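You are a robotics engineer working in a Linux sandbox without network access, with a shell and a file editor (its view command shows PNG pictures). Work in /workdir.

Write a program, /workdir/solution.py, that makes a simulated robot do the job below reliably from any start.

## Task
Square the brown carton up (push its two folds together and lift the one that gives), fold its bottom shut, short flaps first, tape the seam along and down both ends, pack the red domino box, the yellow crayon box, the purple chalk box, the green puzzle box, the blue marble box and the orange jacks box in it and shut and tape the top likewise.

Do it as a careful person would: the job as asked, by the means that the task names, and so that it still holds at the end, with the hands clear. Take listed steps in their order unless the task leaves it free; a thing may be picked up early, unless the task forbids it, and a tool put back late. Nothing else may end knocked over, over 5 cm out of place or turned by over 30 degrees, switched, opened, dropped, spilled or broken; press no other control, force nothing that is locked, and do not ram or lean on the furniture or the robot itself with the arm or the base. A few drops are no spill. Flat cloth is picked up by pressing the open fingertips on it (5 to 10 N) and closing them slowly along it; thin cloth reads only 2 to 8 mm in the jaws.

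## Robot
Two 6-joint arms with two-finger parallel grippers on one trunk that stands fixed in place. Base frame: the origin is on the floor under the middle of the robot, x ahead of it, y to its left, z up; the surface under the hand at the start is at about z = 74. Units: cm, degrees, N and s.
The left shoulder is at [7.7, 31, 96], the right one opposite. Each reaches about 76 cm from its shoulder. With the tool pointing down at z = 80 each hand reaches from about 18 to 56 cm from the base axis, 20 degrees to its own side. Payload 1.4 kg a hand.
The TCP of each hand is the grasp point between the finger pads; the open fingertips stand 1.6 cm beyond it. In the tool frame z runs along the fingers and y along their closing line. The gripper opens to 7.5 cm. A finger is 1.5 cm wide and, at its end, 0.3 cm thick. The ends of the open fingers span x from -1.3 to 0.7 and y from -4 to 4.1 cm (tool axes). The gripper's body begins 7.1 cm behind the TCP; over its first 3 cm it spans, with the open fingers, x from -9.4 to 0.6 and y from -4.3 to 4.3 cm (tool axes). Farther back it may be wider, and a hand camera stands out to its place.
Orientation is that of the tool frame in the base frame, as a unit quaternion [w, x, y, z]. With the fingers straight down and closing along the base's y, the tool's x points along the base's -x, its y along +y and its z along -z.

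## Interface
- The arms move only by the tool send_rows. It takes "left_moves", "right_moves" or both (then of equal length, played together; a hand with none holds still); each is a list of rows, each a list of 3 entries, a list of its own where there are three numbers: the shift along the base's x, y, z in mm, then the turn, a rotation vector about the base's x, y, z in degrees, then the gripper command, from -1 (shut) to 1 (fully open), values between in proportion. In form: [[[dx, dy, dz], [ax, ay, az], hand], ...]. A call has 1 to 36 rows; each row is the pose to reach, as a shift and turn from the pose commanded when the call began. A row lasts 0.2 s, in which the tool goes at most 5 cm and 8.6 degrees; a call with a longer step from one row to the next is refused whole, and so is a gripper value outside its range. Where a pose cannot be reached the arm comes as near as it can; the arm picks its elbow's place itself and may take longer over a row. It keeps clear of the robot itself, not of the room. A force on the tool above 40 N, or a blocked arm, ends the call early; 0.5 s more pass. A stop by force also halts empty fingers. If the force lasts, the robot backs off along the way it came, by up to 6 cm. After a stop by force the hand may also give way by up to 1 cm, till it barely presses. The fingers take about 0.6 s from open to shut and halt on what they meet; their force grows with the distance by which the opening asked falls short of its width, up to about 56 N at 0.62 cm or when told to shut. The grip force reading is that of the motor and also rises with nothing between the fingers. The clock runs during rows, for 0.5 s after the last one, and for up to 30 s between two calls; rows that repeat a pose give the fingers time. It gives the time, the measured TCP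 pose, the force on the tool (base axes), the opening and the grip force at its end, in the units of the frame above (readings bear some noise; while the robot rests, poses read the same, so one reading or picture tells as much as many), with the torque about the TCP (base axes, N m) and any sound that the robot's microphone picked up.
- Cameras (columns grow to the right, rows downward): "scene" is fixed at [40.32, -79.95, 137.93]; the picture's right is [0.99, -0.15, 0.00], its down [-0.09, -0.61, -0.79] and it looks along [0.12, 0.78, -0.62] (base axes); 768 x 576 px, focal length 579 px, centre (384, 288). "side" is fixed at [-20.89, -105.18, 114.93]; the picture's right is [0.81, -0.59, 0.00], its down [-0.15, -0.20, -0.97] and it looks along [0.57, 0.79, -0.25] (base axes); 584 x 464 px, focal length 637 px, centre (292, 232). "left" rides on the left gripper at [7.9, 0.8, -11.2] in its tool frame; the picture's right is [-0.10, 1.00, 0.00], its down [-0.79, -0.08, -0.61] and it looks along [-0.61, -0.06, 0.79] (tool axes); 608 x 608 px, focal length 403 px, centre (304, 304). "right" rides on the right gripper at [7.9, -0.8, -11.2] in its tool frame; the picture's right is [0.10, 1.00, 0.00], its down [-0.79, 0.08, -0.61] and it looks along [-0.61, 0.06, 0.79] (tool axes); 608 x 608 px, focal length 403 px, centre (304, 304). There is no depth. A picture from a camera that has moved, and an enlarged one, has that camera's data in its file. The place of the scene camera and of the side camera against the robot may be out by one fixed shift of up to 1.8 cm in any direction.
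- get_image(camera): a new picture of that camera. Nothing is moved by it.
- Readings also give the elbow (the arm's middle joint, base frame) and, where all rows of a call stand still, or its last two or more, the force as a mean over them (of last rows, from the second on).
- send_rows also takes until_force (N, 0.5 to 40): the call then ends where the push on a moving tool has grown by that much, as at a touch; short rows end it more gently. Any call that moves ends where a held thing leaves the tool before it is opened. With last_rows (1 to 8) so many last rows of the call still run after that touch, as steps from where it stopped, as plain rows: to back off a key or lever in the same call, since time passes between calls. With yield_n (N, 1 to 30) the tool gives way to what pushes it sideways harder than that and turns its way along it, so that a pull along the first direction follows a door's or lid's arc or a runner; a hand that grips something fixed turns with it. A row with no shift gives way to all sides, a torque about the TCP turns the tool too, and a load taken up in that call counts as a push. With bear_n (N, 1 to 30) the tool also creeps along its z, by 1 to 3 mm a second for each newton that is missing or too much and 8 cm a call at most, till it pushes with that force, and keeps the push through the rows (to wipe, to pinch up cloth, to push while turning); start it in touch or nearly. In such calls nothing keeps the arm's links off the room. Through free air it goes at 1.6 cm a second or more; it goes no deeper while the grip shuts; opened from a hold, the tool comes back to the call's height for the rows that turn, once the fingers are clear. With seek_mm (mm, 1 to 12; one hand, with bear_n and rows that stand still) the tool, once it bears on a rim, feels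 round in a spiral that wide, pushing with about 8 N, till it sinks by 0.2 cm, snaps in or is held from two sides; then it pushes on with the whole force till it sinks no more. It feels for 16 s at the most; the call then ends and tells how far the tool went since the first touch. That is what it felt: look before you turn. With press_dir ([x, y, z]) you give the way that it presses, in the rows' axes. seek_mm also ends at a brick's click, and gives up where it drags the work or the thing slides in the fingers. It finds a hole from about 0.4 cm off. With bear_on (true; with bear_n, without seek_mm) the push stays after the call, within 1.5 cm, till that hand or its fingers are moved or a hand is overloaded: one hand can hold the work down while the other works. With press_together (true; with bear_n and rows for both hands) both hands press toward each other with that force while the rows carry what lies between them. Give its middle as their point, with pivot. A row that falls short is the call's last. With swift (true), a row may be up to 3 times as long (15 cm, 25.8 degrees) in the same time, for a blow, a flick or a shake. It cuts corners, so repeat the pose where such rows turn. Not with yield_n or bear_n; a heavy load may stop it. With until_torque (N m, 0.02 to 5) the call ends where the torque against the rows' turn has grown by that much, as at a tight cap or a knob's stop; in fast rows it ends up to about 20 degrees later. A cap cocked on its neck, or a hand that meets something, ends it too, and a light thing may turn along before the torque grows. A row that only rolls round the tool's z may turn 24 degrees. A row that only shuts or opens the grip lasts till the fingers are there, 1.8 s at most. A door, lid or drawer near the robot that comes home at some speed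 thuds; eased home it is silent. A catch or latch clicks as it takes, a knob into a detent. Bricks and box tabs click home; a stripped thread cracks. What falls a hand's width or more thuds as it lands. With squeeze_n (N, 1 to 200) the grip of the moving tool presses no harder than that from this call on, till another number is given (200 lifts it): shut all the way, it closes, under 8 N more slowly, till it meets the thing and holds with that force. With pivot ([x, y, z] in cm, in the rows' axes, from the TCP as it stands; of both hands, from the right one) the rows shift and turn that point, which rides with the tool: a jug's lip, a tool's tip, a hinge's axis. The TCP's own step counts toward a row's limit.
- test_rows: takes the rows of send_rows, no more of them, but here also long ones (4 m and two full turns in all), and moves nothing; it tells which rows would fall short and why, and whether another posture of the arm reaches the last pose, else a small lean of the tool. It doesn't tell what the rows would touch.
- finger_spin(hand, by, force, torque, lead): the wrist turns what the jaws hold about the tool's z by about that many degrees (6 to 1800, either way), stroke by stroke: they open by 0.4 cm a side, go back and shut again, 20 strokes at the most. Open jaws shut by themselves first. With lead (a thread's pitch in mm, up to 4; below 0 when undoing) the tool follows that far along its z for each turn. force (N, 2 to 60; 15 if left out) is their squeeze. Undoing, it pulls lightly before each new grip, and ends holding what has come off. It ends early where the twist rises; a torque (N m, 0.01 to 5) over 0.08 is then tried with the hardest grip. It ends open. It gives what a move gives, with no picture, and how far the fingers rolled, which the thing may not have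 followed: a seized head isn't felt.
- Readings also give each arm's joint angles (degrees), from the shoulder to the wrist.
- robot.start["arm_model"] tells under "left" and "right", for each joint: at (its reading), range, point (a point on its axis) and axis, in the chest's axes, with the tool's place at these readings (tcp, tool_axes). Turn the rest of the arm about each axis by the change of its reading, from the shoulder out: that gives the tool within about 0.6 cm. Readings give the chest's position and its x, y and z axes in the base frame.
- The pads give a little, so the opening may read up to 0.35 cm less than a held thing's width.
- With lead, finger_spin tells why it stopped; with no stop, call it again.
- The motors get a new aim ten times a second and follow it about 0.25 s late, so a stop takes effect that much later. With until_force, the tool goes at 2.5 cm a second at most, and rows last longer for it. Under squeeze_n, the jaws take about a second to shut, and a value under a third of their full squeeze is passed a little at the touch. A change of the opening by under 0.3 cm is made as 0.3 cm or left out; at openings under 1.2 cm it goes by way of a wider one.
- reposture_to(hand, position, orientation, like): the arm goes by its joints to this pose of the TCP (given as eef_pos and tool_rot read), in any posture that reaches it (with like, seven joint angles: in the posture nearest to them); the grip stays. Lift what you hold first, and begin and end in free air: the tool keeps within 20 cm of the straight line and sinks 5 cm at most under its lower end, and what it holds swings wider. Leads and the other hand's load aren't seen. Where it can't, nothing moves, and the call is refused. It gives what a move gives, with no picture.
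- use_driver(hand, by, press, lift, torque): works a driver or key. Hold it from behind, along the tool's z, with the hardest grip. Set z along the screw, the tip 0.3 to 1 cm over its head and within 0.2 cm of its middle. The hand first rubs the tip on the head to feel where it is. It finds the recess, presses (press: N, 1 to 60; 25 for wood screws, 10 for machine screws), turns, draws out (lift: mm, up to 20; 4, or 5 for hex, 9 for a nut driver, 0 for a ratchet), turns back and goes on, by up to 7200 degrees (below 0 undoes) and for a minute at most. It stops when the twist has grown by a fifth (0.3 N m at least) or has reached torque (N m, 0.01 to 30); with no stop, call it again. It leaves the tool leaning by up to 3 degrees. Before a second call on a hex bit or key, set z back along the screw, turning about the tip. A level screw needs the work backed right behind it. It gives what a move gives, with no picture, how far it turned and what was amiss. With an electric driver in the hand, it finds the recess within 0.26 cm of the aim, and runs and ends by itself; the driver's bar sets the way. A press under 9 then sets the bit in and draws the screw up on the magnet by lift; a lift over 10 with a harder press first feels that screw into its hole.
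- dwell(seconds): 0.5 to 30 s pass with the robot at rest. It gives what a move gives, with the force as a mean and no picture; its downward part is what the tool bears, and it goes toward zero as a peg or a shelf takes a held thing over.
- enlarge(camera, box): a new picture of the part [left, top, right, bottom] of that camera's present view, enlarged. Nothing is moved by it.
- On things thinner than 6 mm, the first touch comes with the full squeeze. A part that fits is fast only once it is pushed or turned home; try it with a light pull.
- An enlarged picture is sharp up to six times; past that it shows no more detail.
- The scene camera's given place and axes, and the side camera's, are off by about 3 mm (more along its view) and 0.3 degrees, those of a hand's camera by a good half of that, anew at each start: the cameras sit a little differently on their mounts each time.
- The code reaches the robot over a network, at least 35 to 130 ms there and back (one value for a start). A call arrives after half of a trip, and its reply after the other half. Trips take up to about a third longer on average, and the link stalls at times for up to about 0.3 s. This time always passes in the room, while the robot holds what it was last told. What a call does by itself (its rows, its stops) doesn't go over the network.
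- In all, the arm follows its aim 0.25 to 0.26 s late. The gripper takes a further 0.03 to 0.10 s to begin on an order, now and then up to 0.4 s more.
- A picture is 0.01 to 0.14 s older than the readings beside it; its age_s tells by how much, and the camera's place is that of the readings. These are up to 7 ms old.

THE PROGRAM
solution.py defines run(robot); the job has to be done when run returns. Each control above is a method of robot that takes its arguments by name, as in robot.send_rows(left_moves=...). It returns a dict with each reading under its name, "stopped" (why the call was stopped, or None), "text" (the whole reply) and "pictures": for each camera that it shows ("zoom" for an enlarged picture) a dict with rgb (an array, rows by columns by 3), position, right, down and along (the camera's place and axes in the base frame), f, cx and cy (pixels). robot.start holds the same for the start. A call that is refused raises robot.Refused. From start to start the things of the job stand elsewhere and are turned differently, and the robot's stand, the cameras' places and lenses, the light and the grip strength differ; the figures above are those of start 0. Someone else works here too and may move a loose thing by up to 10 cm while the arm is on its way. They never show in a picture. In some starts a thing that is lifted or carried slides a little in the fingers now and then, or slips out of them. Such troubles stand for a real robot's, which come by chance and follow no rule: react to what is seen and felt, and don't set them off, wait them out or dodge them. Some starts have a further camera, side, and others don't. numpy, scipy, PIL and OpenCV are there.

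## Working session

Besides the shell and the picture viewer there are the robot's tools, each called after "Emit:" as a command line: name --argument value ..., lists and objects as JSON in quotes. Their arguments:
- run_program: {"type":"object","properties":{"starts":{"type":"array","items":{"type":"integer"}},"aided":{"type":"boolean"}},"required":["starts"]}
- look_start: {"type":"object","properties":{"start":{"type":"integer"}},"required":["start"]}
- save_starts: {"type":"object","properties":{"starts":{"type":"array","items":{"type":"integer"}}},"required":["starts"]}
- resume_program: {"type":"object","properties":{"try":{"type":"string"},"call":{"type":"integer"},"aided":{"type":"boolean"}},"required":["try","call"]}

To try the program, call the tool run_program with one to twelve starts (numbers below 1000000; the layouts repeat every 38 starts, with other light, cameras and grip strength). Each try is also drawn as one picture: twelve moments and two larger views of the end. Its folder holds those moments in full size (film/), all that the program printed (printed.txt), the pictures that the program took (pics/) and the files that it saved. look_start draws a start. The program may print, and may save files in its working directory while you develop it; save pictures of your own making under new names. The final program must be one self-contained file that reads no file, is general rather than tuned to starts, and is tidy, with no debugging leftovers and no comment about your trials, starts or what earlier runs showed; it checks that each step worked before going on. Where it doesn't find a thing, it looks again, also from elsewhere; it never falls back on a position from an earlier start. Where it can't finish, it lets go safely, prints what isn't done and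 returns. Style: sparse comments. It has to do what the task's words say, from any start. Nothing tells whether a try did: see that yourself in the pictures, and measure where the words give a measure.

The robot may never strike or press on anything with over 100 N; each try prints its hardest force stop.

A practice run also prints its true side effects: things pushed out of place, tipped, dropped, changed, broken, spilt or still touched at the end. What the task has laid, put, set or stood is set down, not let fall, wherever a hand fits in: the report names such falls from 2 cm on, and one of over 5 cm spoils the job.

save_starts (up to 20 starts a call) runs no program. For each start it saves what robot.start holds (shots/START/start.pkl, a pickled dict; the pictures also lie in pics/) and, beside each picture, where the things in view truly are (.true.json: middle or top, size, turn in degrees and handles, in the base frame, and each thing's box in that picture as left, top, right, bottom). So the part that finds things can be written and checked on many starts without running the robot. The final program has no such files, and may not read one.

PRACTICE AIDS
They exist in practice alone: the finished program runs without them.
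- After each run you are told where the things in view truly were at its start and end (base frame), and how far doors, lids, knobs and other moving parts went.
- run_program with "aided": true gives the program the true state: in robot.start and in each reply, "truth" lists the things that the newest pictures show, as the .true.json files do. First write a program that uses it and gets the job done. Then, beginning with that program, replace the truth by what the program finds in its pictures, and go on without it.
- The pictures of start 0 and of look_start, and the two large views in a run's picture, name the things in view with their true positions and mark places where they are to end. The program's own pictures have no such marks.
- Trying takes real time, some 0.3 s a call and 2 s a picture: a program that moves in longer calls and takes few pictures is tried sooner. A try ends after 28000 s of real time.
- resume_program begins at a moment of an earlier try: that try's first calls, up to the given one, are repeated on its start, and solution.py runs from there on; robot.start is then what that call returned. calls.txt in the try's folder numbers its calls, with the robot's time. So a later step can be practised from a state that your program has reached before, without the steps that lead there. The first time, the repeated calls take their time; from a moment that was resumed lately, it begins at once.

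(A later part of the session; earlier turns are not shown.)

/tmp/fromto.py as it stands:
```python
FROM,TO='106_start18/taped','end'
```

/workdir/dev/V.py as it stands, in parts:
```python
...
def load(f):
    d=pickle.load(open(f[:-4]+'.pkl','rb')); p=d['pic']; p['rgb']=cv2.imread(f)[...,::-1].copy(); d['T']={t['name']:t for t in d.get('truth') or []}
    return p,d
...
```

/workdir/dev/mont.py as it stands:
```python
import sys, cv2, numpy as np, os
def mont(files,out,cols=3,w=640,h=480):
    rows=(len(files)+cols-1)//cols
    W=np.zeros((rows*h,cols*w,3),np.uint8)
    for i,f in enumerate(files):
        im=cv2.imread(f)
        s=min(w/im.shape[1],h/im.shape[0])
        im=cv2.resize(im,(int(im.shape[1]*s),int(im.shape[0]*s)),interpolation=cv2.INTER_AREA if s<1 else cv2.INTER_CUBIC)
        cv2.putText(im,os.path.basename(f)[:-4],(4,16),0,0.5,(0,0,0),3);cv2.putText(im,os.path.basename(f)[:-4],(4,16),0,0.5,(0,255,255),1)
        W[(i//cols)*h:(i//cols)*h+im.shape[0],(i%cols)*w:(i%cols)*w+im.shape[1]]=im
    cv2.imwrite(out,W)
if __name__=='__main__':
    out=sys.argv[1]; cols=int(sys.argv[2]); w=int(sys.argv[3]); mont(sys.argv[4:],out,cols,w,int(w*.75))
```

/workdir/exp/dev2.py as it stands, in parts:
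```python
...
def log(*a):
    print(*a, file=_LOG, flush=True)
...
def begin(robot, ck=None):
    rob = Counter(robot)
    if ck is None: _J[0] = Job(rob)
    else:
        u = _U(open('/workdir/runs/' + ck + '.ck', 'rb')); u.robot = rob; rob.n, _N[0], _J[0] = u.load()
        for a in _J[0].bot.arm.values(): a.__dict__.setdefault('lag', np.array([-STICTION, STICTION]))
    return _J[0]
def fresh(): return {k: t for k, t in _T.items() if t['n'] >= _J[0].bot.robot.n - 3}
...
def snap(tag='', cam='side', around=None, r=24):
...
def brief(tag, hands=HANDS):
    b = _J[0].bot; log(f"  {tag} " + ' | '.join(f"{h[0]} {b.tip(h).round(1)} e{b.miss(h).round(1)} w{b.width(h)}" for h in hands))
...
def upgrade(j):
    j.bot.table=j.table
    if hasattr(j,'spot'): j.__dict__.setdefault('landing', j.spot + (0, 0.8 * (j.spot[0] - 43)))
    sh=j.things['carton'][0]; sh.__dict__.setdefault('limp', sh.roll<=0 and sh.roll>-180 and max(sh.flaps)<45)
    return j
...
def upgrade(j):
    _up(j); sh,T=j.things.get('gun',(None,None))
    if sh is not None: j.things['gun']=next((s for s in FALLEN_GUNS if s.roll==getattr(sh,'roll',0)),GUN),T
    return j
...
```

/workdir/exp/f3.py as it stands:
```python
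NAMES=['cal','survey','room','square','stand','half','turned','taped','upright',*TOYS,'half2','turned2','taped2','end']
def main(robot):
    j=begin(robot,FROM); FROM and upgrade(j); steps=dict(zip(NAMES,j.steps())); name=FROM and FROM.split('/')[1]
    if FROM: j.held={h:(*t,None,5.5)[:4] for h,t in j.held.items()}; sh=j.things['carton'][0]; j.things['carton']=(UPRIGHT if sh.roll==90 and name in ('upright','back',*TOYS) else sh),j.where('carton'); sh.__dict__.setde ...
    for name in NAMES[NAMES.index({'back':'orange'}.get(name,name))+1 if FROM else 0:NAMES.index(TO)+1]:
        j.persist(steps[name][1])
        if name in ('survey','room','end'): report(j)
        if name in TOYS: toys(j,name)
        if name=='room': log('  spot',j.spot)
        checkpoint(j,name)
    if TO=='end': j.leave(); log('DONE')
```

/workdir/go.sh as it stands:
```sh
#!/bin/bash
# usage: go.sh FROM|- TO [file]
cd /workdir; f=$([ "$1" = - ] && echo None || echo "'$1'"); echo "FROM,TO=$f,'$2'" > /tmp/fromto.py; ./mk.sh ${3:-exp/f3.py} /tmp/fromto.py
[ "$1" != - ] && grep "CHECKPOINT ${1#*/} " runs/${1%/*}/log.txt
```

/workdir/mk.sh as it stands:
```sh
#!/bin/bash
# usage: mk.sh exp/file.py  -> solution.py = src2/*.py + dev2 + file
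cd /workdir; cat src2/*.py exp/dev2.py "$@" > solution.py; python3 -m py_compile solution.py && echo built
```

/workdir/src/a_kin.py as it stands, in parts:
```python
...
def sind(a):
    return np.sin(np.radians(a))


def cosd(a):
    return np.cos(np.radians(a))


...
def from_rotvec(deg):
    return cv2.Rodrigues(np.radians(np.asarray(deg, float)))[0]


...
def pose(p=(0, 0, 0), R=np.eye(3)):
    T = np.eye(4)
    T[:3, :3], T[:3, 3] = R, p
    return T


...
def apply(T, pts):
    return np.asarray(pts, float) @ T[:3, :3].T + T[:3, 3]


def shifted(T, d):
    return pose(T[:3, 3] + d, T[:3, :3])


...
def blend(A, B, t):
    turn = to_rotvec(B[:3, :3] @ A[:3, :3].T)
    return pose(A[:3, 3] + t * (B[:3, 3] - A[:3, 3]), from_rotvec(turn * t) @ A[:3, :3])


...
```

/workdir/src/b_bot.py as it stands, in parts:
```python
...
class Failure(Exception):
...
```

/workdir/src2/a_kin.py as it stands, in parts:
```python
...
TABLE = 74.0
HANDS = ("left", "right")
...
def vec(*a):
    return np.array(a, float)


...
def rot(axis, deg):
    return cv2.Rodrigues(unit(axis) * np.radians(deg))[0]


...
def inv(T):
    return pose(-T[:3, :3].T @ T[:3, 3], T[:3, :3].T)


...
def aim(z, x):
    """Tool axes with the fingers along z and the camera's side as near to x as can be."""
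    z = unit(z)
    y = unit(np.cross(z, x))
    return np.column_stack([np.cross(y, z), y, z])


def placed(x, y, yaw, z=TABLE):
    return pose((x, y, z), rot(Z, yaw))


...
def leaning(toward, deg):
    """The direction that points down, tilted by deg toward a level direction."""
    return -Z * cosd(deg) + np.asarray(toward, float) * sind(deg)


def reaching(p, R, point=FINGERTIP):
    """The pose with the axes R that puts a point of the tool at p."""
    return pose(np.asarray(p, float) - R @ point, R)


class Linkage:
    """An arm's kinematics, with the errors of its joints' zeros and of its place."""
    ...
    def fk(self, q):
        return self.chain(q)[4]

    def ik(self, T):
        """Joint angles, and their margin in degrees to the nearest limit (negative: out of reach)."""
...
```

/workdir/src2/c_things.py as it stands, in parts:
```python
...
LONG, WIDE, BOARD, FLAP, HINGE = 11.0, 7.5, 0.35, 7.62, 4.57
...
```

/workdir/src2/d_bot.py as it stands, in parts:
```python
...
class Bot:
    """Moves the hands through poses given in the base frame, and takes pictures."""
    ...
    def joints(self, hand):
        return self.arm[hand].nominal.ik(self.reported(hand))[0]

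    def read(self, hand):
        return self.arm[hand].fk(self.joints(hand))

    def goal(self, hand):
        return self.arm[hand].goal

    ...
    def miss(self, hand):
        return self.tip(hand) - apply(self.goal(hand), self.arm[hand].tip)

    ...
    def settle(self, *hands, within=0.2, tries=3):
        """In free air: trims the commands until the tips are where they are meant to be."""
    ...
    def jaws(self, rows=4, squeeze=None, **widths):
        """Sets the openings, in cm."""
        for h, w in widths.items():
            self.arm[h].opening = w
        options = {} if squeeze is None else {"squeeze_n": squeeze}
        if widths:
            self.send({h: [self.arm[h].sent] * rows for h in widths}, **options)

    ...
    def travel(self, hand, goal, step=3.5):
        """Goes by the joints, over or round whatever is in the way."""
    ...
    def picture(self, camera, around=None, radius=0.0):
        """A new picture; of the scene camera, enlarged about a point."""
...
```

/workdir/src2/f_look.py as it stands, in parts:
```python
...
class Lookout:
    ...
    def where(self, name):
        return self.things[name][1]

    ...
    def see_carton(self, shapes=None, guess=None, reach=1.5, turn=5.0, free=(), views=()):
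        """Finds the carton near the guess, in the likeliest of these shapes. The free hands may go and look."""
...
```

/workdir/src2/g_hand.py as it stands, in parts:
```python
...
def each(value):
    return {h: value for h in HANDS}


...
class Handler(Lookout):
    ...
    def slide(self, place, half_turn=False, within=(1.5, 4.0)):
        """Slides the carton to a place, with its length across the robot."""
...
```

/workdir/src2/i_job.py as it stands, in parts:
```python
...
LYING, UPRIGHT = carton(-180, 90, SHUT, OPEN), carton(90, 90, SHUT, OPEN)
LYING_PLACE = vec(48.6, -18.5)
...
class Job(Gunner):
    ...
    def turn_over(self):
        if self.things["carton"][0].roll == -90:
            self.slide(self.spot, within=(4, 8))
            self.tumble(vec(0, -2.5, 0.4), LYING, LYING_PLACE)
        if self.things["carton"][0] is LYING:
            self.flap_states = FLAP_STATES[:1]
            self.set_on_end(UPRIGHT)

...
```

```bash
cd /workdir; cat > exp/x1.py <<'E'
def main(robot):
    j=upgrade(begin(robot,FROM)); b=j.bot
    old=Bot.move; k=[0]
    def move(self,*a,**o):
        if sys._getframe(1).f_code.co_name!='tumble' or not np.any(self.arm['left'].push) or not np.any(o['push']['left']): return old(self,*a,**o)
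        g={h:self.goal(h) for h in HANDS}; k[0]+=1
        for t in (1,) if k[0]<3 else (.2,.4,.6,.8,1):
            old(self,*a,**{**o,**{h:blend(g[h],o[h],t) for h in HANDS}}); snap('t',r=20); snap('u','scene',r=20); T=fresh()
            brief(' '.join(str(T[n]['centre']) for n in T if n in ('brown carton left wall','brown carton right wall'))); log('      ',[self.last[h+'_contact_force'] for h in HANDS],[(self.arm[h].nominal.ik(self.arm[h].sent)[0]-self.joints(h)).round(1) for h in HANDS])
    Bot.move=move
    j.turn_over()
E
./go.sh 106_start18/taped end exp/x1.py
```

```text
built
CHECKPOINT taped call 525 t 729.0 real 841
```

Emit:
resume_program --try "106_start18" --call 525 --aided true

```text
start 18: the program ran to its end; ended at 758 s after 37 calls; force stops 0; side effects: none; picture: runs/109_start18/film.png
truly, at the start (base frame, cm): brown carton middle [54.0, -15.9, 74.2], turned -116.0 degrees; red domino box middle [36.9, 8.9, 75.7], turned 11.0 degrees; brown carton inside top [50.5, -14.1, 81.8], turned -116.0 degrees; yellow crayon box middle [64.1, 3.6, 75.1], turned -106.0 degrees; purple chalk box middle [70.1, 20.6, 75.3], turned 112.0 degrees; green puzzle box middle [44.7, 19.1, 75.8], turned 168.0 degrees; blue marble box middle [48.8, 10.5, 75.8], turned 167.0 degrees; orange jacks box middle [54.8, 24.7, 75.5], turned 96.0 degrees; brown carton back bottom flap middle [39.8, -25.5, 75.1], turned to 0.0 degrees (shut 90.0, open 0.0); brown carton right bottom flap middle [38.6, -28.9, 74.4], turned to -0.0 degrees (shut 90.0, open 0.0); brown carton front bottom flap middle [46.5, -12.1, 74.2], turned to 0.0 degrees (shut 90.0, open 0.0); brown carton left bottom flap middle [48.4, -9.2, 74.8], turned to 0.0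 degrees (shut 90.0, open 0.0); brown carton back wall middle [47.3, -29.3, 75.1], turned to 178.0 degrees (shut 90.0, open 0.0); brown carton right wall middle [45.7, -32.4, 74.4], turned to 2.0 degrees (shut 90.0, open 0.0); brown carton left wall middle [55.6, -12.7, 74.8], turned to 2.0 degrees (shut 90.0, open 0.0); brown carton back top flap middle [54.8, -33.0, 75.1], turned to 0.0 degrees (shut 90.0, open 0.0)
truly, at the end (base frame, cm): brown carton middle [51.4, -12.9, 86.1], turned 106.0 degrees; red domino box middle [36.9, 8.9, 75.7], turned 11.0 degrees; brown carton inside top [44.0, -14.9, 90.1], turned 106.0 degrees; yellow crayon box middle [64.1, 3.6, 75.1], turned -106.0 degrees; purple chalk box middle [70.1, 20.6, 75.3], turned 112.0 degrees; green puzzle box middle [44.7, 19.1, 75.8], turned 168.0 degrees; blue marble box middle [48.8, 10.5, 75.8], turned 167.0 degrees; orange jacks box middle [54.8, 24.7, 75.5], turned 96.0 degrees; brown carton right wall middle [41.0, -4.1, 86.1], turned to 89.4 degrees (shut 90.0, open 0.0); brown carton left wall middle [47.0, -25.7, 86.1], turned to 89.4 degrees (shut 90.0, open 0.0); brown carton left bottom flap middle [46.0, -22.0, 90.3], turned to 90.0 degrees (shut 90.0, open 0.0); brown carton right bottom flap middle [42.0, -7.8, 90.3], turned to 90.0 degrees (shut 90.0, open 0.0); brown carton right top flap middle [41.0, -4.1, 78.1], turned to -0.1 degrees (shut 90.0, open 0.0); brown carton back bottom flap middle [40.3, -15.8, 90.7], turned to 90.2 degrees (shut 90.0, open 0.0); brown carton left top flap middle [47.0, -25.6, 78.1], turned to -0.0 degrees (shut 90.0, open 0.0); brown carton front bottom flap middle [47.7, -13.9, 90.7], turned to 90.3 degrees (shut 90.0, open 0.0)
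truly, parts that move: brown carton back bottom flap turns from 90 (shut) to 0 (open) degrees: 0 at the start, 0 to 90.2 on the way, 90.2 at the end; brown carton right bottom flap turns from 90 (shut) to 0 (open) degrees: -0 at the start, -0 to 90 on the way, 90 at the end; brown carton front bottom flap turns from 90 (shut) to 0 (open) degrees: 0 at the start, 0 to 90.3 on the way, 90.3 at the end; brown carton left bottom flap turns from 90 (shut) to 0 (open) degrees: 0 at the start, 0 to 90 on the way, 90 at the end; brown carton back wall turns from 90 (shut) to 0 (open) degrees: 178 at the start, 90.6 to 178 on the way, 90.6 at the end; brown carton right wall turns from 90 (shut) to 0 (open) degrees: 2 at the start, 2 to 89.4 on the way, 89.4 at the end; brown carton left wall turns from 90 (shut) to 0 (open) degrees: 2 at the start, 2 to 89.4 on the way, 89.4 at the end; brown carton back top flap turns from 90 (shut) to 0 (open) degrees: 0 at the start, 0 to 0 on the way, 0 at the end
```

```bash
cd /workdir; d=runs/$(ls runs | tail -1); echo $d; grep -v "TRUE u" $d/log.txt | cut -c1-170 | head -30;  ls $d | grep png | tr '\n' ' '
```

```text
runs/109_start18
  TRUE t [50.9, -12.2, 91.1] yaw 93.0 tilt 90 wall 89.4 bbf=90 lbf=90 rbf=90
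  [42.5, -1.5, 91.0] [43.8, -23.8, 91.3] l [42.1 -1.3 91.5] e[0.2 0.  0.2] w5.59 | r [ 42.7 -24.2  91.8] e[ 0.2  0.1 -0.1] w0.0
       [[-0.6, 8.5, -3.2], [-1.1, -7.7, -3.2]] [array([ 2. , -1.3, -1.8,  0. , -3.5,  0.1]), array([ 2.2, -1.6, -0.8,  3. , -4.3,  2.1])]
  TRUE t [51.6, -13.5, 88.9] yaw 91.0 tilt 75 wall 89.4 bbf=90 lbf=90 rbf=90
  [43.8, -2.3, 90.3] [44.4, -24.7, 91.4] l [43.6 -2.1 91.1] e[0.7 0.2 0.1] w5.59 | r [ 43.4 -25.   92.5] e[-0.1  0.2  0.7] w0.0
       [[-3.9, 6.9, 0.1], [-7.0, -3.3, -1.4]] [array([ 1.3,  0.5, -1.8, -0.5, -6. ,  0.9]), array([ 1.2,  1.5, -1.1,  2.4, -4.7,  0.8])]
  TRUE t [51.2, -12.2, 86.1] yaw 105.0 tilt 90 wall 89.4 bbf=90 fbf=90 lbf=90 rbf=90
  [40.8, -3.4, 86.1] [46.7, -25.0, 86.1] l [42.6 -3.3 91.4] e[-0.5 -0.8  0.4] w5.59 | r [ 43.8 -24.4  93.2] e[0.  1.  1.4] w0.0
       [[-3.3, 2.3, 1.7], [-6.5, 1.8, -0.3]] [array([ 0.7,  0.5, -1.5, -0.7, -2.4,  0.7]), array([ 0.7,  1.3, -0.3,  1.4, -2.7,  0.8])]
  TRUE t [51.3, -12.6, 86.1] yaw 105.0 tilt 90 wall 89.4 bbf=90 fbf=90 lbf=90 rbf=90
  [40.9, -3.8, 86.1] [46.9, -25.3, 86.1] l [42.6 -4.3 92.6] e[-0.7 -1.7  1.6] w5.59 | r [ 43.8 -23.7  93.4] e[-0.3  1.8  1.7] w0.0
       [[-3.9, 2.6, 0.1], [-7.3, 1.3, -1.6]] [array([ 0.1,  0.9, -1.3,  1.3, -1.2,  0.8]), array([ 0.1,  1.1, -0.7,  0.6, -1.1,  0.6])]
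  TRUE t [51.4, -12.7, 86.1] yaw 105.0 tilt 90 wall 89.4 bbf=90 fbf=90 lbf=90 rbf=90
  [41.0, -3.9, 86.1] [46.9, -25.4, 86.1] l [42.7 -4.6 92.9] e[-0.7 -1.8  2. ] w5.59 | r [ 44.  -23.8  93.4] e[-0.3  1.9  1.8] w0.0
       [[-4.3, 2.3, 0.8], [-6.6, 2.2, -0.7]] [array([ 0. ,  1.2, -1.4,  1.8, -0.9,  1. ]), array([-0.1,  1.4, -1. ,  0.8, -1. ,  0.5])]
  TRUE t [51.4, -12.7, 86.1] yaw 105.0 tilt 90 wall 89.4 bbf=90 fbf=90 lbf=90 rbf=90
  [41.0, -3.9, 86.1] [46.9, -25.4, 86.1] l [42.8 -4.9 93. ] e[-0.8 -1.9  2. ] w5.59 | r [ 44.3 -23.9  93.3] e[-0.3  2.   1.7] w0.0
       [[-4.3, 1.3, 1.7], [-7.0, 2.7, -0.8]] [array([-0.2,  1.3, -1.6,  2.1, -1.1,  0.6]), array([-0.1,  1.2, -0.8,  0.7, -1. ,  0.3])]
  TRUE t [51.4, -12.9, 86.1] yaw 106.0 tilt 90 wall 89.4 bbf=90 fbf=90 lbf=90 rbf=90
  [41.0, -4.1, 86.1] [47.0, -25.7, 86.1] l [42.9 -5.2 92.9] e[-0.8 -2.   2. ] w5.59 | r [ 44.6 -24.1  93.4] e[-0.2  2.   1.9] w0.0
       [[-4.3, 1.6, 1.4], [-6.7, 2.3, -0.2]] [array([-0.4,  1.4, -1.6,  1.7, -1.3,  1. ]), array([-0.2,  1.2, -0.5,  0.5, -0.9,  0.3])]
  !! FAIL turn_over:2331>tumble:2024 the carton has slipped out of the hands
ABORT Failure('the carton has slipped out of the hands') [('main', 2702), ('turn_over', 2331), ('tumble', 2024)]
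  TRUE abort [51.4, -12.9, 86.1] yaw 106.0 tilt 90 wall 89.4 bbf=90 fbf=90 lbf=90 rbf=90
film.png s094_approach_scene.png s095_approach_left.png s096_approach_right.png s097_t_snap.png s098_u_snap.png s099_t_snap.png s100_u_snap.png s101_t_snap.png s102_u_snap.png s103_t_snap.png s104_u_snap.png s105_t_snap.png s106_u_snap.png s107_t_snap.png s108_u_snap.png s109_t_snap.png s110_u_snap.png s111_abort_snap.png 
```

```bash
cd /workdir/runs/109_start18; python3 ../../dev/mont.py ../../pics/a.png 3 520 s097*.png s099*.png s101*.png s098*.png s100*.png s102*.png
```

```text
(no output)
```

View /workdir/pics/a.png

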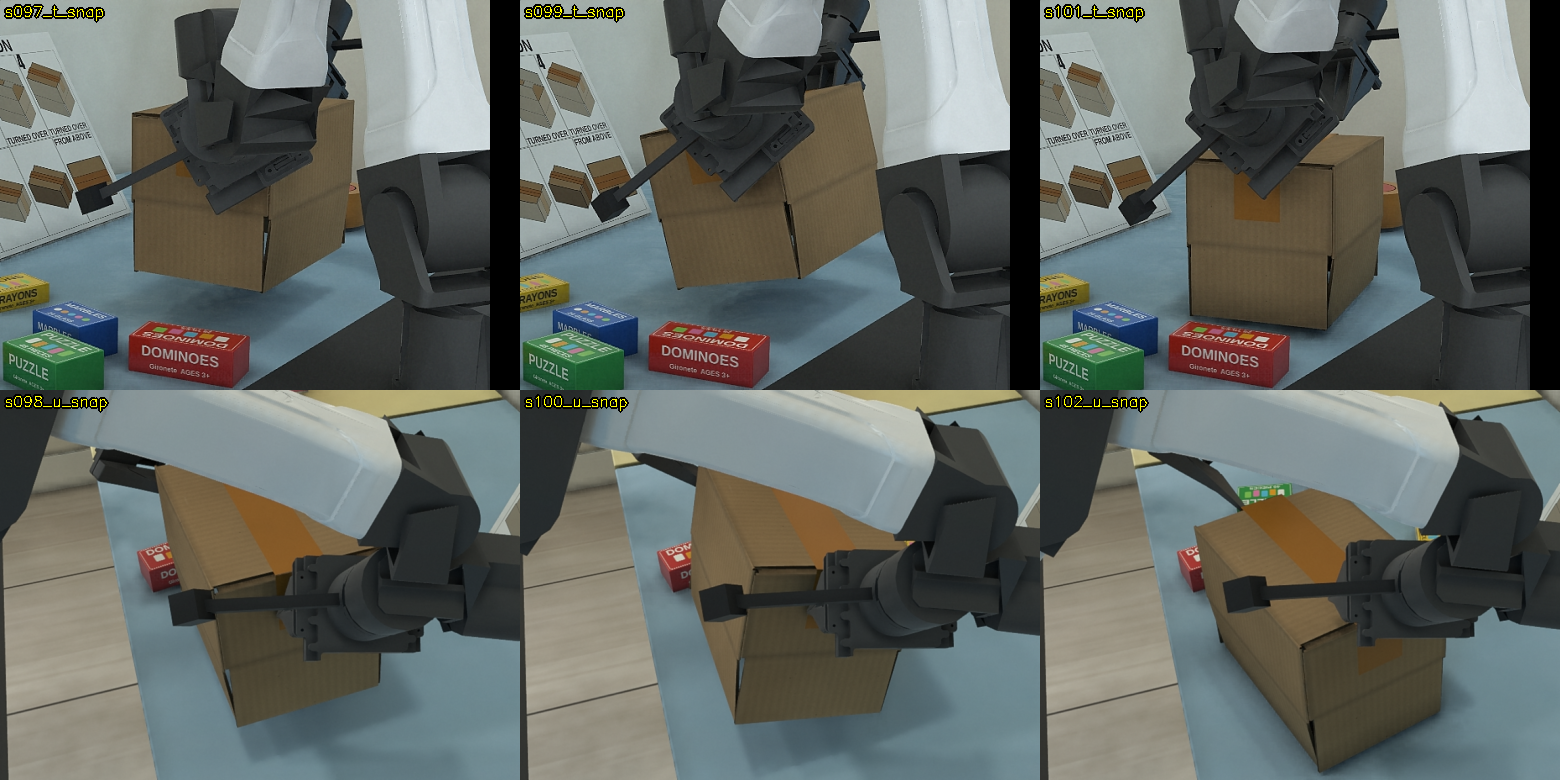

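```bash
cd /workdir; cat > exp/x1.py <<'E'
def trial(self,tilt,spin,offset,force,opening=5.6,lean=45):
    bot, (before, T) = self.bot, self.things["carton"]; after=LYING; place=LYING_PLACE; offset=vec(*offset)
    start = T @ pose(before.middle * Z + offset)
    end = placed(*place, -90) @ pose(after.middle * Z, rot(X, -90)) @ pose(offset)
    corners = apply(inv(start) @ T, before.corners)
    low = min((corners @ rot(X, -a)[2]).min() for a in np.linspace(0, 90, 7))
    lifted = [shifted(F, (TABLE + 1.8 - low - F[2, 3]) * Z) for F in (start, end)]
    frames = [blend(*lifted, t) for t in np.linspace(0, 1, 7)]
    toward = rot(X, -spin) @ Y
    G=reaching(-(LONG + 0.3) * X, aim(X * cosd(tilt) + toward * sind(tilt), toward), vec(-1.3, 0, 1.6))
    def hands(F, out, up=0.0):
        u, v = F[:3, 0], np.cross(Z, F[:3, 0])
        R = aim(leaning(-u, lean), -v * cosd(15) + (Z - u) * sind(15) * sind(45))
        right = reaching(F[:3, 3] + u * (LONG + 0.3 + out) + up * Z, R, vec(0.7, 0, 1.6))
        return {"left": shifted(F @ G, up * Z - out * u), "right": right}
    def squeeze(F): return {"left": force * F[:3, 0], "right": -force * F[:3, 0]}
    bot.jaws(left=opening, right=0, rows=2)
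    for h,U in hands(start,4,2).items(): bot.travel(h,U)
    bot.move(**hands(start, 1.2)); bot.settle(*HANDS)
    bot.move(**hands(start, 0), push=squeeze(start), rows=6)
    out = (bot.miss("right") - bot.miss("left")) @ start[:3, 0] / 2; res=[]
    for i in (0,1,2,3,4,5,4,3,2,1,0,-1):
        F=frames[i] if i>=0 else start
        bot.move(**hands(F,out),push=squeeze(F),step=.8,turn=3.5)
        if (bot.miss("right") - bot.miss("left")) @ F[:3,0] < -2.2: res.append('DROP'); break
        if len(res)<6 and i in (0,2,3,5):
            bot.picture('scene',F[:3,3],25); c=fresh().get('brown carton'); res.append(f"{15*i}:{c and (90-c['tilt'])}/{(bot.miss('right')-bot.miss('left')).round(1)}")
    log('TRIAL',tilt,spin,offset,force,opening,lean,*res)
    bot.move(**hands(F, 4.5, 1), push=each(0 * Z), rows=5)
    self.see_carton([before,after],reach=6,turn=30,free=HANDS)
    if self.things['carton'][0] is after: raise Failure('over')
    self.slide(self.spot,within=(2,6))
def main(robot):
    j=upgrade(begin(robot,FROM))
    for a in VARIANTS: trial(j,*a)
VARIANTS=[(16,28,(0,-2.5,.4),6.3),(22,28,(0,-2.5,.4),6.3),(22,28,(0,-2.5,.4),8.5),(16,35,(0,-2.5,.4),8.5),(22,35,(0,-1,.4),6.3),(16,35,(0,-1,.4),8),(22,28,(0,-2.5,.4),6.3,5.6,58),(12,35,(0,-1,.4),8)]
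E
./go.sh 106_start18/taped end exp/x1.py
```

```text
built
CHECKPOINT taped call 525 t 729.0 real 841
```

Emit:
resume_program --try "106_start18" --call 525 --aided true

```text
start 18: the program ran to its end; ended at 776 s after 33 calls; force stops 0; side effects: none; picture: runs/110_start18/film.png
truly, at the start (base frame, cm): brown carton middle [54.0, -15.9, 74.2], turned -116.0 degrees; red domino box middle [36.9, 8.9, 75.7], turned 11.0 degrees; brown carton inside top [50.5, -14.1, 81.8], turned -116.0 degrees; yellow crayon box middle [64.1, 3.6, 75.1], turned -106.0 degrees; purple chalk box middle [70.1, 20.6, 75.3], turned 112.0 degrees; green puzzle box middle [44.7, 19.1, 75.8], turned 168.0 degrees; blue marble box middle [48.8, 10.5, 75.8], turned 167.0 degrees; orange jacks box middle [54.8, 24.7, 75.5], turned 96.0 degrees; brown carton back bottom flap middle [39.8, -25.5, 75.1], turned to 0.0 degrees (shut 90.0, open 0.0); brown carton right bottom flap middle [38.6, -28.9, 74.4], turned to -0.0 degrees (shut 90.0, open 0.0); brown carton front bottom flap middle [46.5, -12.1, 74.2], turned to 0.0 degrees (shut 90.0, open 0.0); brown carton left bottom flap middle [48.4, -9.2, 74.8], turned to 0.0 degrees (shut 90.0, open 0.0); brown carton back wall middle [47.3, -29.3, 75.1], turned to 178.0 degrees (shut 90.0, open 0.0); brown carton right wall middle [45.7, -32.4, 74.4], turned to 2.0 degrees (shut 90.0, open 0.0); brown carton left wall middle [55.6, -12.7, 74.8], turned to 2.0 degrees (shut 90.0, open 0.0); brown carton back top flap middle [54.8, -33.0, 75.1], turned to 0.0 degrees (shut 90.0, open 0.0)
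truly, at the end (base frame, cm): brown carton middle [42.8, -16.7, 74.2], turned 116.0 degrees; red domino box middle [36.9, 8.9, 75.7], turned 11.0 degrees; yellow crayon box middle [64.1, 3.6, 75.1], turned -106.0 degrees; purple chalk box middle [70.1, 20.6, 75.3], turned 112.0 degrees; green puzzle box middle [44.7, 19.1, 75.8], turned 168.0 degrees; blue marble box middle [48.8, 10.5, 75.8], turned 167.0 degrees; orange jacks box middle [54.8, 24.7, 75.5], turned 96.0 degrees; brown carton back top flap middle [35.2, -20.2, 89.1], turned to 6.2 degrees (shut 90.0, open 0.0); brown carton back wall middle [42.8, -16.6, 89.5], turned to 90.6 degrees (shut 90.0, open 0.0); brown carton right top flap middle [30.7, -10.0, 81.8], turned to -0.1 degrees (shut 90.0, open 0.0); brown carton right wall middle [37.9, -6.6, 81.9], turned to 89.4 degrees (shut 90.0, open 0.0); brown carton right bottom flap middle [43.3, -8.2, 81.9], turned to 90.0 degrees (shut 90.0, open 0.0); brown carton back bottom flap middle [46.9, -14.6, 85.7], turned to 90.1 degrees (shut 90.0, open 0.0); brown carton left top flap middle [40.5, -30.2, 81.9], turned to -0.0 degrees (shut 90.0, open 0.0); brown carton left wall middle [47.7, -26.7, 81.9], turned to 89.4 degrees (shut 90.0, open 0.0); brown carton front top flap middle [35.3, -20.3, 74.3], turned to 1.1 degrees (shut 90.0, open 0.0)
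truly, parts that move: brown carton back bottom flap turns from 90 (shut) to 0 (open) degrees: 0 at the start, 0 to 90.2 on the way, 90.1 at the end; brown carton right bottom flap turns from 90 (shut) to 0 (open) degrees: -0 at the start, -0 to 90 on the way, 90 at the end; brown carton front bottom flap turns from 90 (shut) to 0 (open) degrees: 0 at the start, 0 to 90.3 on the way, 90.3 at the end; brown carton left bottom flap turns from 90 (shut) to 0 (open) degrees: 0 at the start, 0 to 90 on the way, 90 at the end; brown carton back wall turns from 90 (shut) to 0 (open) degrees: 178 at the start, 90.6 to 178 on the way, 90.6 at the end; brown carton right wall turns from 90 (shut) to 0 (open) degrees: 2 at the start, 2 to 89.4 on the way, 89.4 at the end; brown carton left wall turns from 90 (shut) to 0 (open) degrees: 2 at the start, 2 to 89.4 on the way, 89.4 at the end; brown carton back top flap turns from 90 (shut) to 0 (open) degrees: 0 at the start, 0 to 6.2 on the way, 6.2 at the end
```

```bash
cd /workdir; d=runs/$(ls runs | tail -1); echo $d; grep -E "TRIAL|!!|ABORT" $d/log.txt | cut -c1-220 | head -30
```

```text
runs/110_start18
TRIAL 16 28 [ 0.  -2.5  0.4] 6.3 5.6 45 0:0/[ 0.3 -0.  -0.2] 30:30/[-0.2 -0.1  0.4] 45:45/[-0.2 -0.   1. ] 75:74/[0.9 0.4 0.9] 45:88/[2.2 1.2 1.2] DROP
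  !! FAIL main:2726>trial:2722 over
ABORT Failure('over') [('main', 2726), ('trial', 2722)]
```

```bash
cd /workdir; python3 - <<'E'
s=open('exp/x1.py').read()
a=s.index("    for i in (0,1,2,3,4,5"); b=s.index("    log('TRIAL'")
s=s[:a]+'''    for i in (0,1,2,1.5,1,1.5,2,1.5,1,1.5,2,1.5,1,1.5,2):
        F=blend(*lifted,i/6)
        if len(res)>2: force-=0.6
        bot.move(**hands(F,out),push=squeeze(F),step=.8,turn=3.5)
        if (bot.miss("right") - bot.miss("left")) @ F[:3,0] < -0.3*force-.3: res.append(f'DROP{force:.1f}'); break
        bot.picture('scene',F[:3,3],25); c=fresh().get('brown carton'); res.append(f"{force:.1f}:{c and (90-c['tilt']-15*i):.0f}")
        if len(res)==3: res[-1]+=str((bot.miss('right')-bot.miss('left')).round(1))
        if c and abs(90-c['tilt']-15*i)>20: break
'''+s[b:]
s=s[:s.index('VARIANTS=[')]+'VARIANTS=[(16,28,(0,-2.5,.4),9),(22,28,(0,-2.5,.4),9),(12,35,(0,-2.5,.4),9),(16,35,(0,-1,.4),9),(22,35,(0,-1,.4),9),(16,35,(0,-1,.4),9,5.6,58),(16,35,(0,-1,.4),9,7.2),(16,35,(0,0,.4),9)]\n'
open('exp/x1.py','w').write(s)
E
./go.sh 106_start18/taped end exp/x1.py
```

```text
built
CHECKPOINT taped call 525 t 729.0 real 841
```

Emit:
resume_program --try "106_start18" --call 525 --aided true

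```text
start 18: the program ran to its end; ended at 775 s after 44 calls; force stops 0; side effects: none; picture: runs/111_start18/film.png
truly, at the start (base frame, cm): brown carton middle [54.0, -15.9, 74.2], turned -116.0 degrees; red domino box middle [36.9, 8.9, 75.7], turned 11.0 degrees; brown carton inside top [50.5, -14.1, 81.8], turned -116.0 degrees; yellow crayon box middle [64.1, 3.6, 75.1], turned -106.0 degrees; purple chalk box middle [70.1, 20.6, 75.3], turned 112.0 degrees; green puzzle box middle [44.7, 19.1, 75.8], turned 168.0 degrees; blue marble box middle [48.8, 10.5, 75.8], turned 167.0 degrees; orange jacks box middle [54.8, 24.7, 75.5], turned 96.0 degrees; brown carton back bottom flap middle [39.8, -25.5, 75.1], turned to 0.0 degrees (shut 90.0, open 0.0); brown carton right bottom flap middle [38.6, -28.9, 74.4], turned to -0.0 degrees (shut 90.0, open 0.0); brown carton front bottom flap middle [46.5, -12.1, 74.2], turned to 0.0 degrees (shut 90.0, open 0.0); brown carton left bottom flap middle [48.4, -9.2, 74.8], turned to 0.0 degrees (shut 90.0, open 0.0); brown carton back wall middle [47.3, -29.3, 75.1], turned to 178.0 degrees (shut 90.0, open 0.0); brown carton right wall middle [45.7, -32.4, 74.4], turned to 2.0 degrees (shut 90.0, open 0.0); brown carton left wall middle [55.6, -12.7, 74.8], turned to 2.0 degrees (shut 90.0, open 0.0); brown carton back top flap middle [54.8, -33.0, 75.1], turned to 0.0 degrees (shut 90.0, open 0.0)
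truly, at the end (base frame, cm): brown carton middle [45.0, -14.6, 74.2], turned 99.0 degrees; red domino box middle [36.9, 8.9, 75.7], turned 11.0 degrees; yellow crayon box middle [64.1, 3.6, 75.1], turned -106.0 degrees; purple chalk box middle [70.1, 20.6, 75.3], turned 112.0 degrees; green puzzle box middle [44.7, 19.1, 75.8], turned 168.0 degrees; blue marble box middle [48.8, 10.5, 75.8], turned 167.0 degrees; orange jacks box middle [54.8, 24.7, 75.5], turned 96.0 degrees; brown carton back top flap middle [36.7, -15.7, 89.1], turned to 6.3 degrees (shut 90.0, open 0.0); brown carton left top flap middle [38.8, -26.8, 81.9], turned to -0.0 degrees (shut 90.0, open 0.0); brown carton back wall middle [45.0, -14.5, 89.5], turned to 90.6 degrees (shut 90.0, open 0.0); brown carton right top flap middle [35.4, -4.7, 81.8], turned to -0.1 degrees (shut 90.0, open 0.0); brown carton left wall middle [46.7, -25.6, 81.9], turned to 89.4 degrees (shut 90.0, open 0.0); brown carton right wall middle [43.3, -3.5, 81.9], turned to 89.4 degrees (shut 90.0, open 0.0); brown carton front top flap middle [36.7, -15.9, 74.3], turned to 1.3 degrees (shut 90.0, open 0.0); brown carton back bottom flap middle [49.5, -13.8, 85.7], turned to 90.1 degrees (shut 90.0, open 0.0); brown carton right bottom flap middle [48.0, -6.6, 81.9], turned to 89.9 degrees (shut 90.0, open 0.0)
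truly, parts that move: brown carton back bottom flap turns from 90 (shut) to 0 (open) degrees: 0 at the start, 0 to 90.2 on the way, 90.1 at the end; brown carton right bottom flap turns from 90 (shut) to 0 (open) degrees: -0 at the start, -0 to 90 on the way, 89.9 at the end; brown carton front bottom flap turns from 90 (shut) to 0 (open) degrees: 0 at the start, 0 to 90.3 on the way, 90.3 at the end; brown carton left bottom flap turns from 90 (shut) to 0 (open) degrees: 0 at the start, 0 to 90 on the way, 89.9 at the end; brown carton back wall turns from 90 (shut) to 0 (open) degrees: 178 at the start, 90.6 to 178 on the way, 90.6 at the end; brown carton right wall turns from 90 (shut) to 0 (open) degrees: 2 at the start, 2 to 89.4 on the way, 89.4 at the end; brown carton left wall turns from 90 (shut) to 0 (open) degrees: 2 at the start, 2 to 89.4 on the way, 89.4 at the end; brown carton back top flap turns from 90 (shut) to 0 (open) degrees: 0 at the start, 0 to 6.3 on the way, 6.3 at the end
```

```bash
cd /workdir; d=runs/$(ls runs | tail -1); echo $d; grep -E "TRIAL|!!|ABORT" $d/log.txt | cut -c1-220 | head -30
```

```text
runs/111_start18
TRIAL 16 28 [ 0.  -2.5  0.4] 1.8000000000000025 5.6 45 9.0:0 9.0:0 9.0:0[-0.4  0.   0.9] 8.4:2 7.8:2 7.2:-0 6.6:0 6.0:2 5.4:3 4.8:0 4.2:0 3.6:2 3.0:3 2.4:0 1.8:40
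  !! FAIL main:2728>trial:2724 over
ABORT Failure('over') [('main', 2728), ('trial', 2724)]
```

```bash
cd /workdir; python3 - <<'E'
s=open('exp/x1.py').read()
s=s.replace("if len(res)>2: force-=0.6","if len(res)>2: force-=0.5").replace("for i in (0,1,2,1.5,1,1.5,2,1.5,1,1.5,2,1.5,1,1.5,2):","for i in (0,1,2,1.5,1,1.5,2,1.5,1,1.5,2,1.5,1,0,-1):").replace("F=blend(*lifted,i/6)","F=blend(*lifted,i/6) if i>=0 else start").replace("force-=0.5","force-=0.5*(i>0)")
s=s[:s.index('VARIANTS=[')]+'VARIANTS=[(22,28,(0,-1,.4),9),(22,28,(0,-1,.4),6.3),(16,28,(0,-1,.4),6.3),(29,28,(0,-1,.4),9),(12,35,(0,-1,.4),6.3),(19,35,(0,-1,.4),6.3),(22,28,(0,-2.5,.4),9)]\n'
open('exp/x1.py','w').write(s)
E
./go.sh 106_start18/taped end exp/x1.py
```

```text
built
CHECKPOINT taped call 525 t 729.0 real 841
```

Emit:
resume_program --try "106_start18" --call 525 --aided true

```text
start 18: the program ran to its end; ended at 1316 s after 413 calls; force stops 0; side effects: none; picture: runs/112_start18/film.png
truly, at the start (base frame, cm): brown carton middle [54.0, -15.9, 74.2], turned -116.0 degrees; red domino box middle [36.9, 8.9, 75.7], turned 11.0 degrees; brown carton inside top [50.5, -14.1, 81.8], turned -116.0 degrees; yellow crayon box middle [64.1, 3.6, 75.1], turned -106.0 degrees; purple chalk box middle [70.1, 20.6, 75.3], turned 112.0 degrees; green puzzle box middle [44.7, 19.1, 75.8], turned 168.0 degrees; blue marble box middle [48.8, 10.5, 75.8], turned 167.0 degrees; orange jacks box middle [54.8, 24.7, 75.5], turned 96.0 degrees; brown carton back bottom flap middle [39.8, -25.5, 75.1], turned to 0.0 degrees (shut 90.0, open 0.0); brown carton right bottom flap middle [38.6, -28.9, 74.4], turned to -0.0 degrees (shut 90.0, open 0.0); brown carton front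 bottom flap middle [46.5, -12.1, 74.2], turned to 0.0 degrees (shut 90.0, open 0.0); brown carton left bottom flap middle [48.4, -9.2, 74.8], turned to 0.0 degrees (shut 90.0, open 0.0); brown carton back wall middle [47.3, -29.3, 75.1], turned to 178.0 degrees (shut 90.0, open 0.0); brown carton right wall middle [45.7, -32.4, 74.4], turned to 2.0 degrees (shut 90.0, open 0.0); brown carton left wall middle [55.6, -12.7, 74.8], turned to 2.0 degrees (shut 90.0, open 0.0); brown carton back top flap middle [54.8, -33.0, 75.1], turned to 0.0 degrees (shut 90.0, open 0.0)
truly, at the end (base frame, cm): brown carton middle [44.9, -15.0, 74.2], turned 89.0 degrees; red domino box middle [36.9, 8.9, 75.7], turned 11.0 degrees; yellow crayon box middle [64.1, 3.6, 75.1], turned -106.0 degrees; purple chalk box middle [70.1, 20.6, 75.3], turned 112.0 degrees; green puzzle box middle [44.7, 19.1, 75.8], turned 168.0 degrees; blue marble box middle [48.8, 10.5, 75.8], turned 167.0 degrees; orange jacks box middle [54.8, 24.7, 75.5], turned 96.0 degrees; brown carton back top flap middle [36.5, -14.7, 89.0], turned to 7.5 degrees (shut 90.0, open 0.0); brown carton left top flap middle [36.6, -25.9, 81.9], turned to -0.1 degrees (shut 90.0, open 0.0); brown carton back wall middle [44.9, -14.9, 89.5], turned to 90.6 degrees (shut 90.0, open 0.0); brown carton left wall middle [44.6, -26.1, 81.9], turned to 89.4 degrees (shut 90.0, open 0.0); brown carton right top flap middle [37.1, -3.6, 81.8], turned to -0.0 degrees (shut 90.0, open 0.0); brown carton back bottom flap middle [49.4, -15.0, 85.7], turned to 89.9 degrees (shut 90.0, open 0.0); brown carton front top flap middle [36.5, -14.8, 74.3], turned to 1.2 degrees (shut 90.0, open 0.0); brown carton left bottom flap middle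 [48.9, -22.4, 81.8], turned to 89.7 degrees (shut 90.0, open 0.0); brown carton right wall middle [45.1, -3.7, 81.9], turned to 89.4 degrees (shut 90.0, open 0.0)
truly, parts that move: brown carton back bottom flap turns from 90 (shut) to 0 (open) degrees: 0 at the start, 0 to 90.2 on the way, 89.9 at the end; brown carton right bottom flap turns from 90 (shut) to 0 (open) degrees: -0 at the start, -0 to 90 on the way, 89.7 at the end; brown carton front bottom flap turns from 90 (shut) to 0 (open) degrees: 0 at the start, 0 to 90.3 on the way, 89.9 at the end; brown carton left bottom flap turns from 90 (shut) to 0 (open) degrees: 0 at the start, 0 to 90 on the way, 89.7 at the end; brown carton back wall turns from 90 (shut) to 0 (open) degrees: 178 at the start, 90.6 to 178 on the way, 90.6 at the end; brown carton right wall turns from 90 (shut) to 0 (open) degrees: 2 at the start, 2 to 89.4 on the way, 89.4 at the end; brown carton left wall turns from 90 (shut) to 0 (open) degrees: 2 at the start, 2 to 89.4 on the way, 89.4 at the end; brown carton back top flap turns from 90 (shut) to 0 (open) degrees: 0 at the start, 0 to 8.6 on the way, 7.5 at the end
```

```bash
cd /workdir; d=runs/$(ls runs | tail -1); echo $d; grep -E "TRIAL|!!|ABORT" $d/log.txt | cut -c1-220 | head -30
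```

```text
runs/112_start18
TRIAL 22 28 [ 0.  -1.   0.4] 9 5.6 45 9.0:0 9.0:0 9.0:-30[1.6 0.7 1.3]
TRIAL 22 28 [ 0.  -1.   0.4] 6.3 5.6 45 6.3:0 6.3:0 DROP6.3
TRIAL 16 28 [ 0.  -1.   0.4] 1.2999999999999998 5.6 45 6.3:0 6.3:-1 6.3:0[0.  0.  0.9] 5.8:2 5.3:1 4.8:-0 4.3:0 3.8:-6 3.3:-6 2.8:-8 2.3:-8 1.8:6 1.3:7 1.3:18 1.3:15
TRIAL 29 28 [ 0.  -1.   0.4] 4.0 5.6 45 9.0:1 9.0:0 9.0:-12[-0.4  0.1  1.2] 8.5:-2 8.0:5 7.5:-4 7.0:-11 6.5:-2 6.0:6 5.5:-2 5.0:-10 4.5:-4 4.0:4 4.0:0 4.0:15
TRIAL 12 35 [ 0.  -1.   0.4] 1.2999999999999998 5.6 45 6.3:0 6.3:0 6.3:0[-0.3  0.   1.6] 5.8:-8 5.3:-8 4.8:-10 4.3:-10 3.8:-8 3.3:-7 2.8:-10 2.3:-10 1.8:-8 1.3:-5 1.3:9 1.3:15
TRIAL 19 35 [ 0.  -1.   0.4] 3.3 5.6 45 6.3:1 6.3:0 6.3:-16[-0.1  0.   1.7] 5.8:-8 5.3:-5 4.8:-6 4.3:-14 3.8:-12 DROP3.3
TRIAL 22 28 [ 0.  -2.5  0.4] 9 5.6 45 9.0:0 9.0:0 9.0:30[-0.  0.  1.]
  !! FAIL main:2728>trial:2724 over
ABORT Failure('over') [('main', 2728), ('trial', 2724)]
```

```bash
cd /workdir; cat > /tmp/t1.py <<'E'
exec(open('/workdir/dev/V.py').read())
d='/workdir/runs/112_start18'
f=open(d+'/joints.pk','rb'); R={}
try:
    while 1: r=pickle.load(f); R[r[0]]=r
except EOFError: pass
ns=[int(l.split()[0]) for l in open(d+'/trace.txt') if 'trial' in l and ' p[' in l]
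groups=np.split(ns,np.where(np.diff(ns)>4)[0]+1)
for g in (groups[1],groups[2]):
  print('----')
  for k in g[2:4]:
    r=R[k]
    for h in ('left','right'):
        L=Linkage(h); T0=L.fk(r[3][h][0])
        rows=r[2][h+'_moves']
        qs=np.array([r[3][h][0]]+[L.ik(pose(T0[:3,3]+np.array(m[0])/10,from_rotvec(m[1])@T0[:3,:3]))[0] for m in rows])
        print(k,h,'end',r[3][h][1].round(1),'cmd',qs[-1].round(1)); print(np.diff(qs,axis=0).round(1).T)
E
python3 /tmp/t1.py
```

```text
----
586 left end [ 29.9  23.  134.  -44.9  51.1 -62.9] cmd [ 31.2  21.6 132.1 -45.2  44.4 -62.4]
[[-1.  -0.2 -0.2 -0.3 -0.3]
 [-0.9 -0.7 -0.5 -0.4 -0.2]
 [-3.2 -1.6 -1.7 -1.8 -1.9]
 [ 3.7  3.6  3.6  3.5  3.4]
 [-2.  -0.7 -0.7 -0.7 -0.8]
 [ 1.9  1.8  1.8  1.8  1.8]]
586 right end [-11.4  43.7  69.9  80.2  44.7  -4.1] cmd [-10.2  44.8  69.3  82.2  40.1  -3.5]
[[-0.6 -0.2 -0.2 -0.2 -0.2]
 [ 2.1  0.6  0.6  0.6  0.6]
 [-1.  -1.  -1.  -1.  -1. ]
 [ 0.5  0.5  0.5  0.5  0.6]
 [ 0.   0.   0.   0.   0. ]
 [-0.2 -1.5 -0.2 -0.2 -0.2]]
588 left end [ 29.3  23.7 122.6 -29.5  41.7 -54.9] cmd [ 29.8  24.6 121.5 -28.9  40.1 -53.9]
[[-0.3 -0.3 -0.3 -0.3 -0.3]
 [-0.   0.1  2.   0.4  0.5]
 [-2.  -2.  -2.1 -2.2 -2.3]
 [ 3.4  3.3  3.3  3.2  3.2]
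 [-0.8 -0.8 -0.9 -0.9 -0.9]
 [ 1.8  1.7  1.7  1.7  1.7]]
588 right end [-11.2  46.6  64.6  83.8  42.1  -4.7] cmd [-11.1  47.9  63.9  85.   40.1  -4.2]
[[-0.2 -0.2 -0.2 -0.2 -0.2]
 [ 0.6  0.6  0.6  0.6  0.6]
 [-1.  -1.1 -1.1 -1.1 -1.1]
 [ 0.5  0.6  0.6  0.6  0.6]
 [ 0.   0.   0.   0.   0. ]
 [-0.1 -0.1 -0.1 -0.1 -0.1]]
----
638 left end [ 26.9  27.3 132.4 -50.2  41.7 -62.1] cmd [ 28.2  25.6 130.5 -49.5  36.  -61.2]
[[-0.1 -0.8 -0.1 -0.1 -0.1]
 [-0.7 -0.6 -0.4 -0.3 -0.2]
 [-3.  -1.4 -1.5 -1.5 -1.6]
 [ 3.1  3.   3.   3.   2.9]
 [-1.8 -0.4 -0.4 -0.5 -0.5]
 [ 2.   2.   2.   2.   2. ]]
638 right end [-11.7  42.6  71.3  78.2  44.7  -3.1] cmd [-10.4  44.   70.5  80.5  40.   -2.4]
[[-0.2 -0.9 -0.2 -0.2 -0.2]
 [ 2.2  0.6  0.6  0.6  0.6]
 [-1.  -1.  -1.  -1.  -1.1]
 [ 0.6  0.6  0.6  0.6  0.6]
 [ 0.   0.   0.   0.   0. ]
 [-1.4 -0.2 -0.2 -0.2 -0.2]]
640 left end [ 26.2  27.7 123.7 -35.8  38.  -52.3] cmd [ 27.5  28.6 121.4 -35.6  33.1 -51.6]
[[-0.1 -0.1 -0.1 -0.2 -0.2]
 [-0.1  0.   0.2  2.4  0.4]
 [-1.7 -1.7 -1.8 -1.9 -1.9]
 [ 2.9  2.8  2.8  2.7  2.7]
 [-0.5 -0.6 -0.6 -0.6 -0.6]
 [ 1.9  1.9  1.9  1.9  1.9]]
640 right end [-12.5  46.1  65.5  81.2  45.   -3.9] cmd [-11.3  47.2  65.   83.5  41.6  -3.3]
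[[-0.2 -0.2 -0.2 -0.2 -0.2]
 [ 0.6  0.6  0.6  0.7  0.7]
 [-1.1 -1.1 -1.1 -1.1 -1.2]
 [ 0.6  0.6  0.6  0.6  0.6]
 [ 0.   0.   0.   0.   1.5]
 [-0.2 -0.2 -0.2 -0.2 -0.2]]
```

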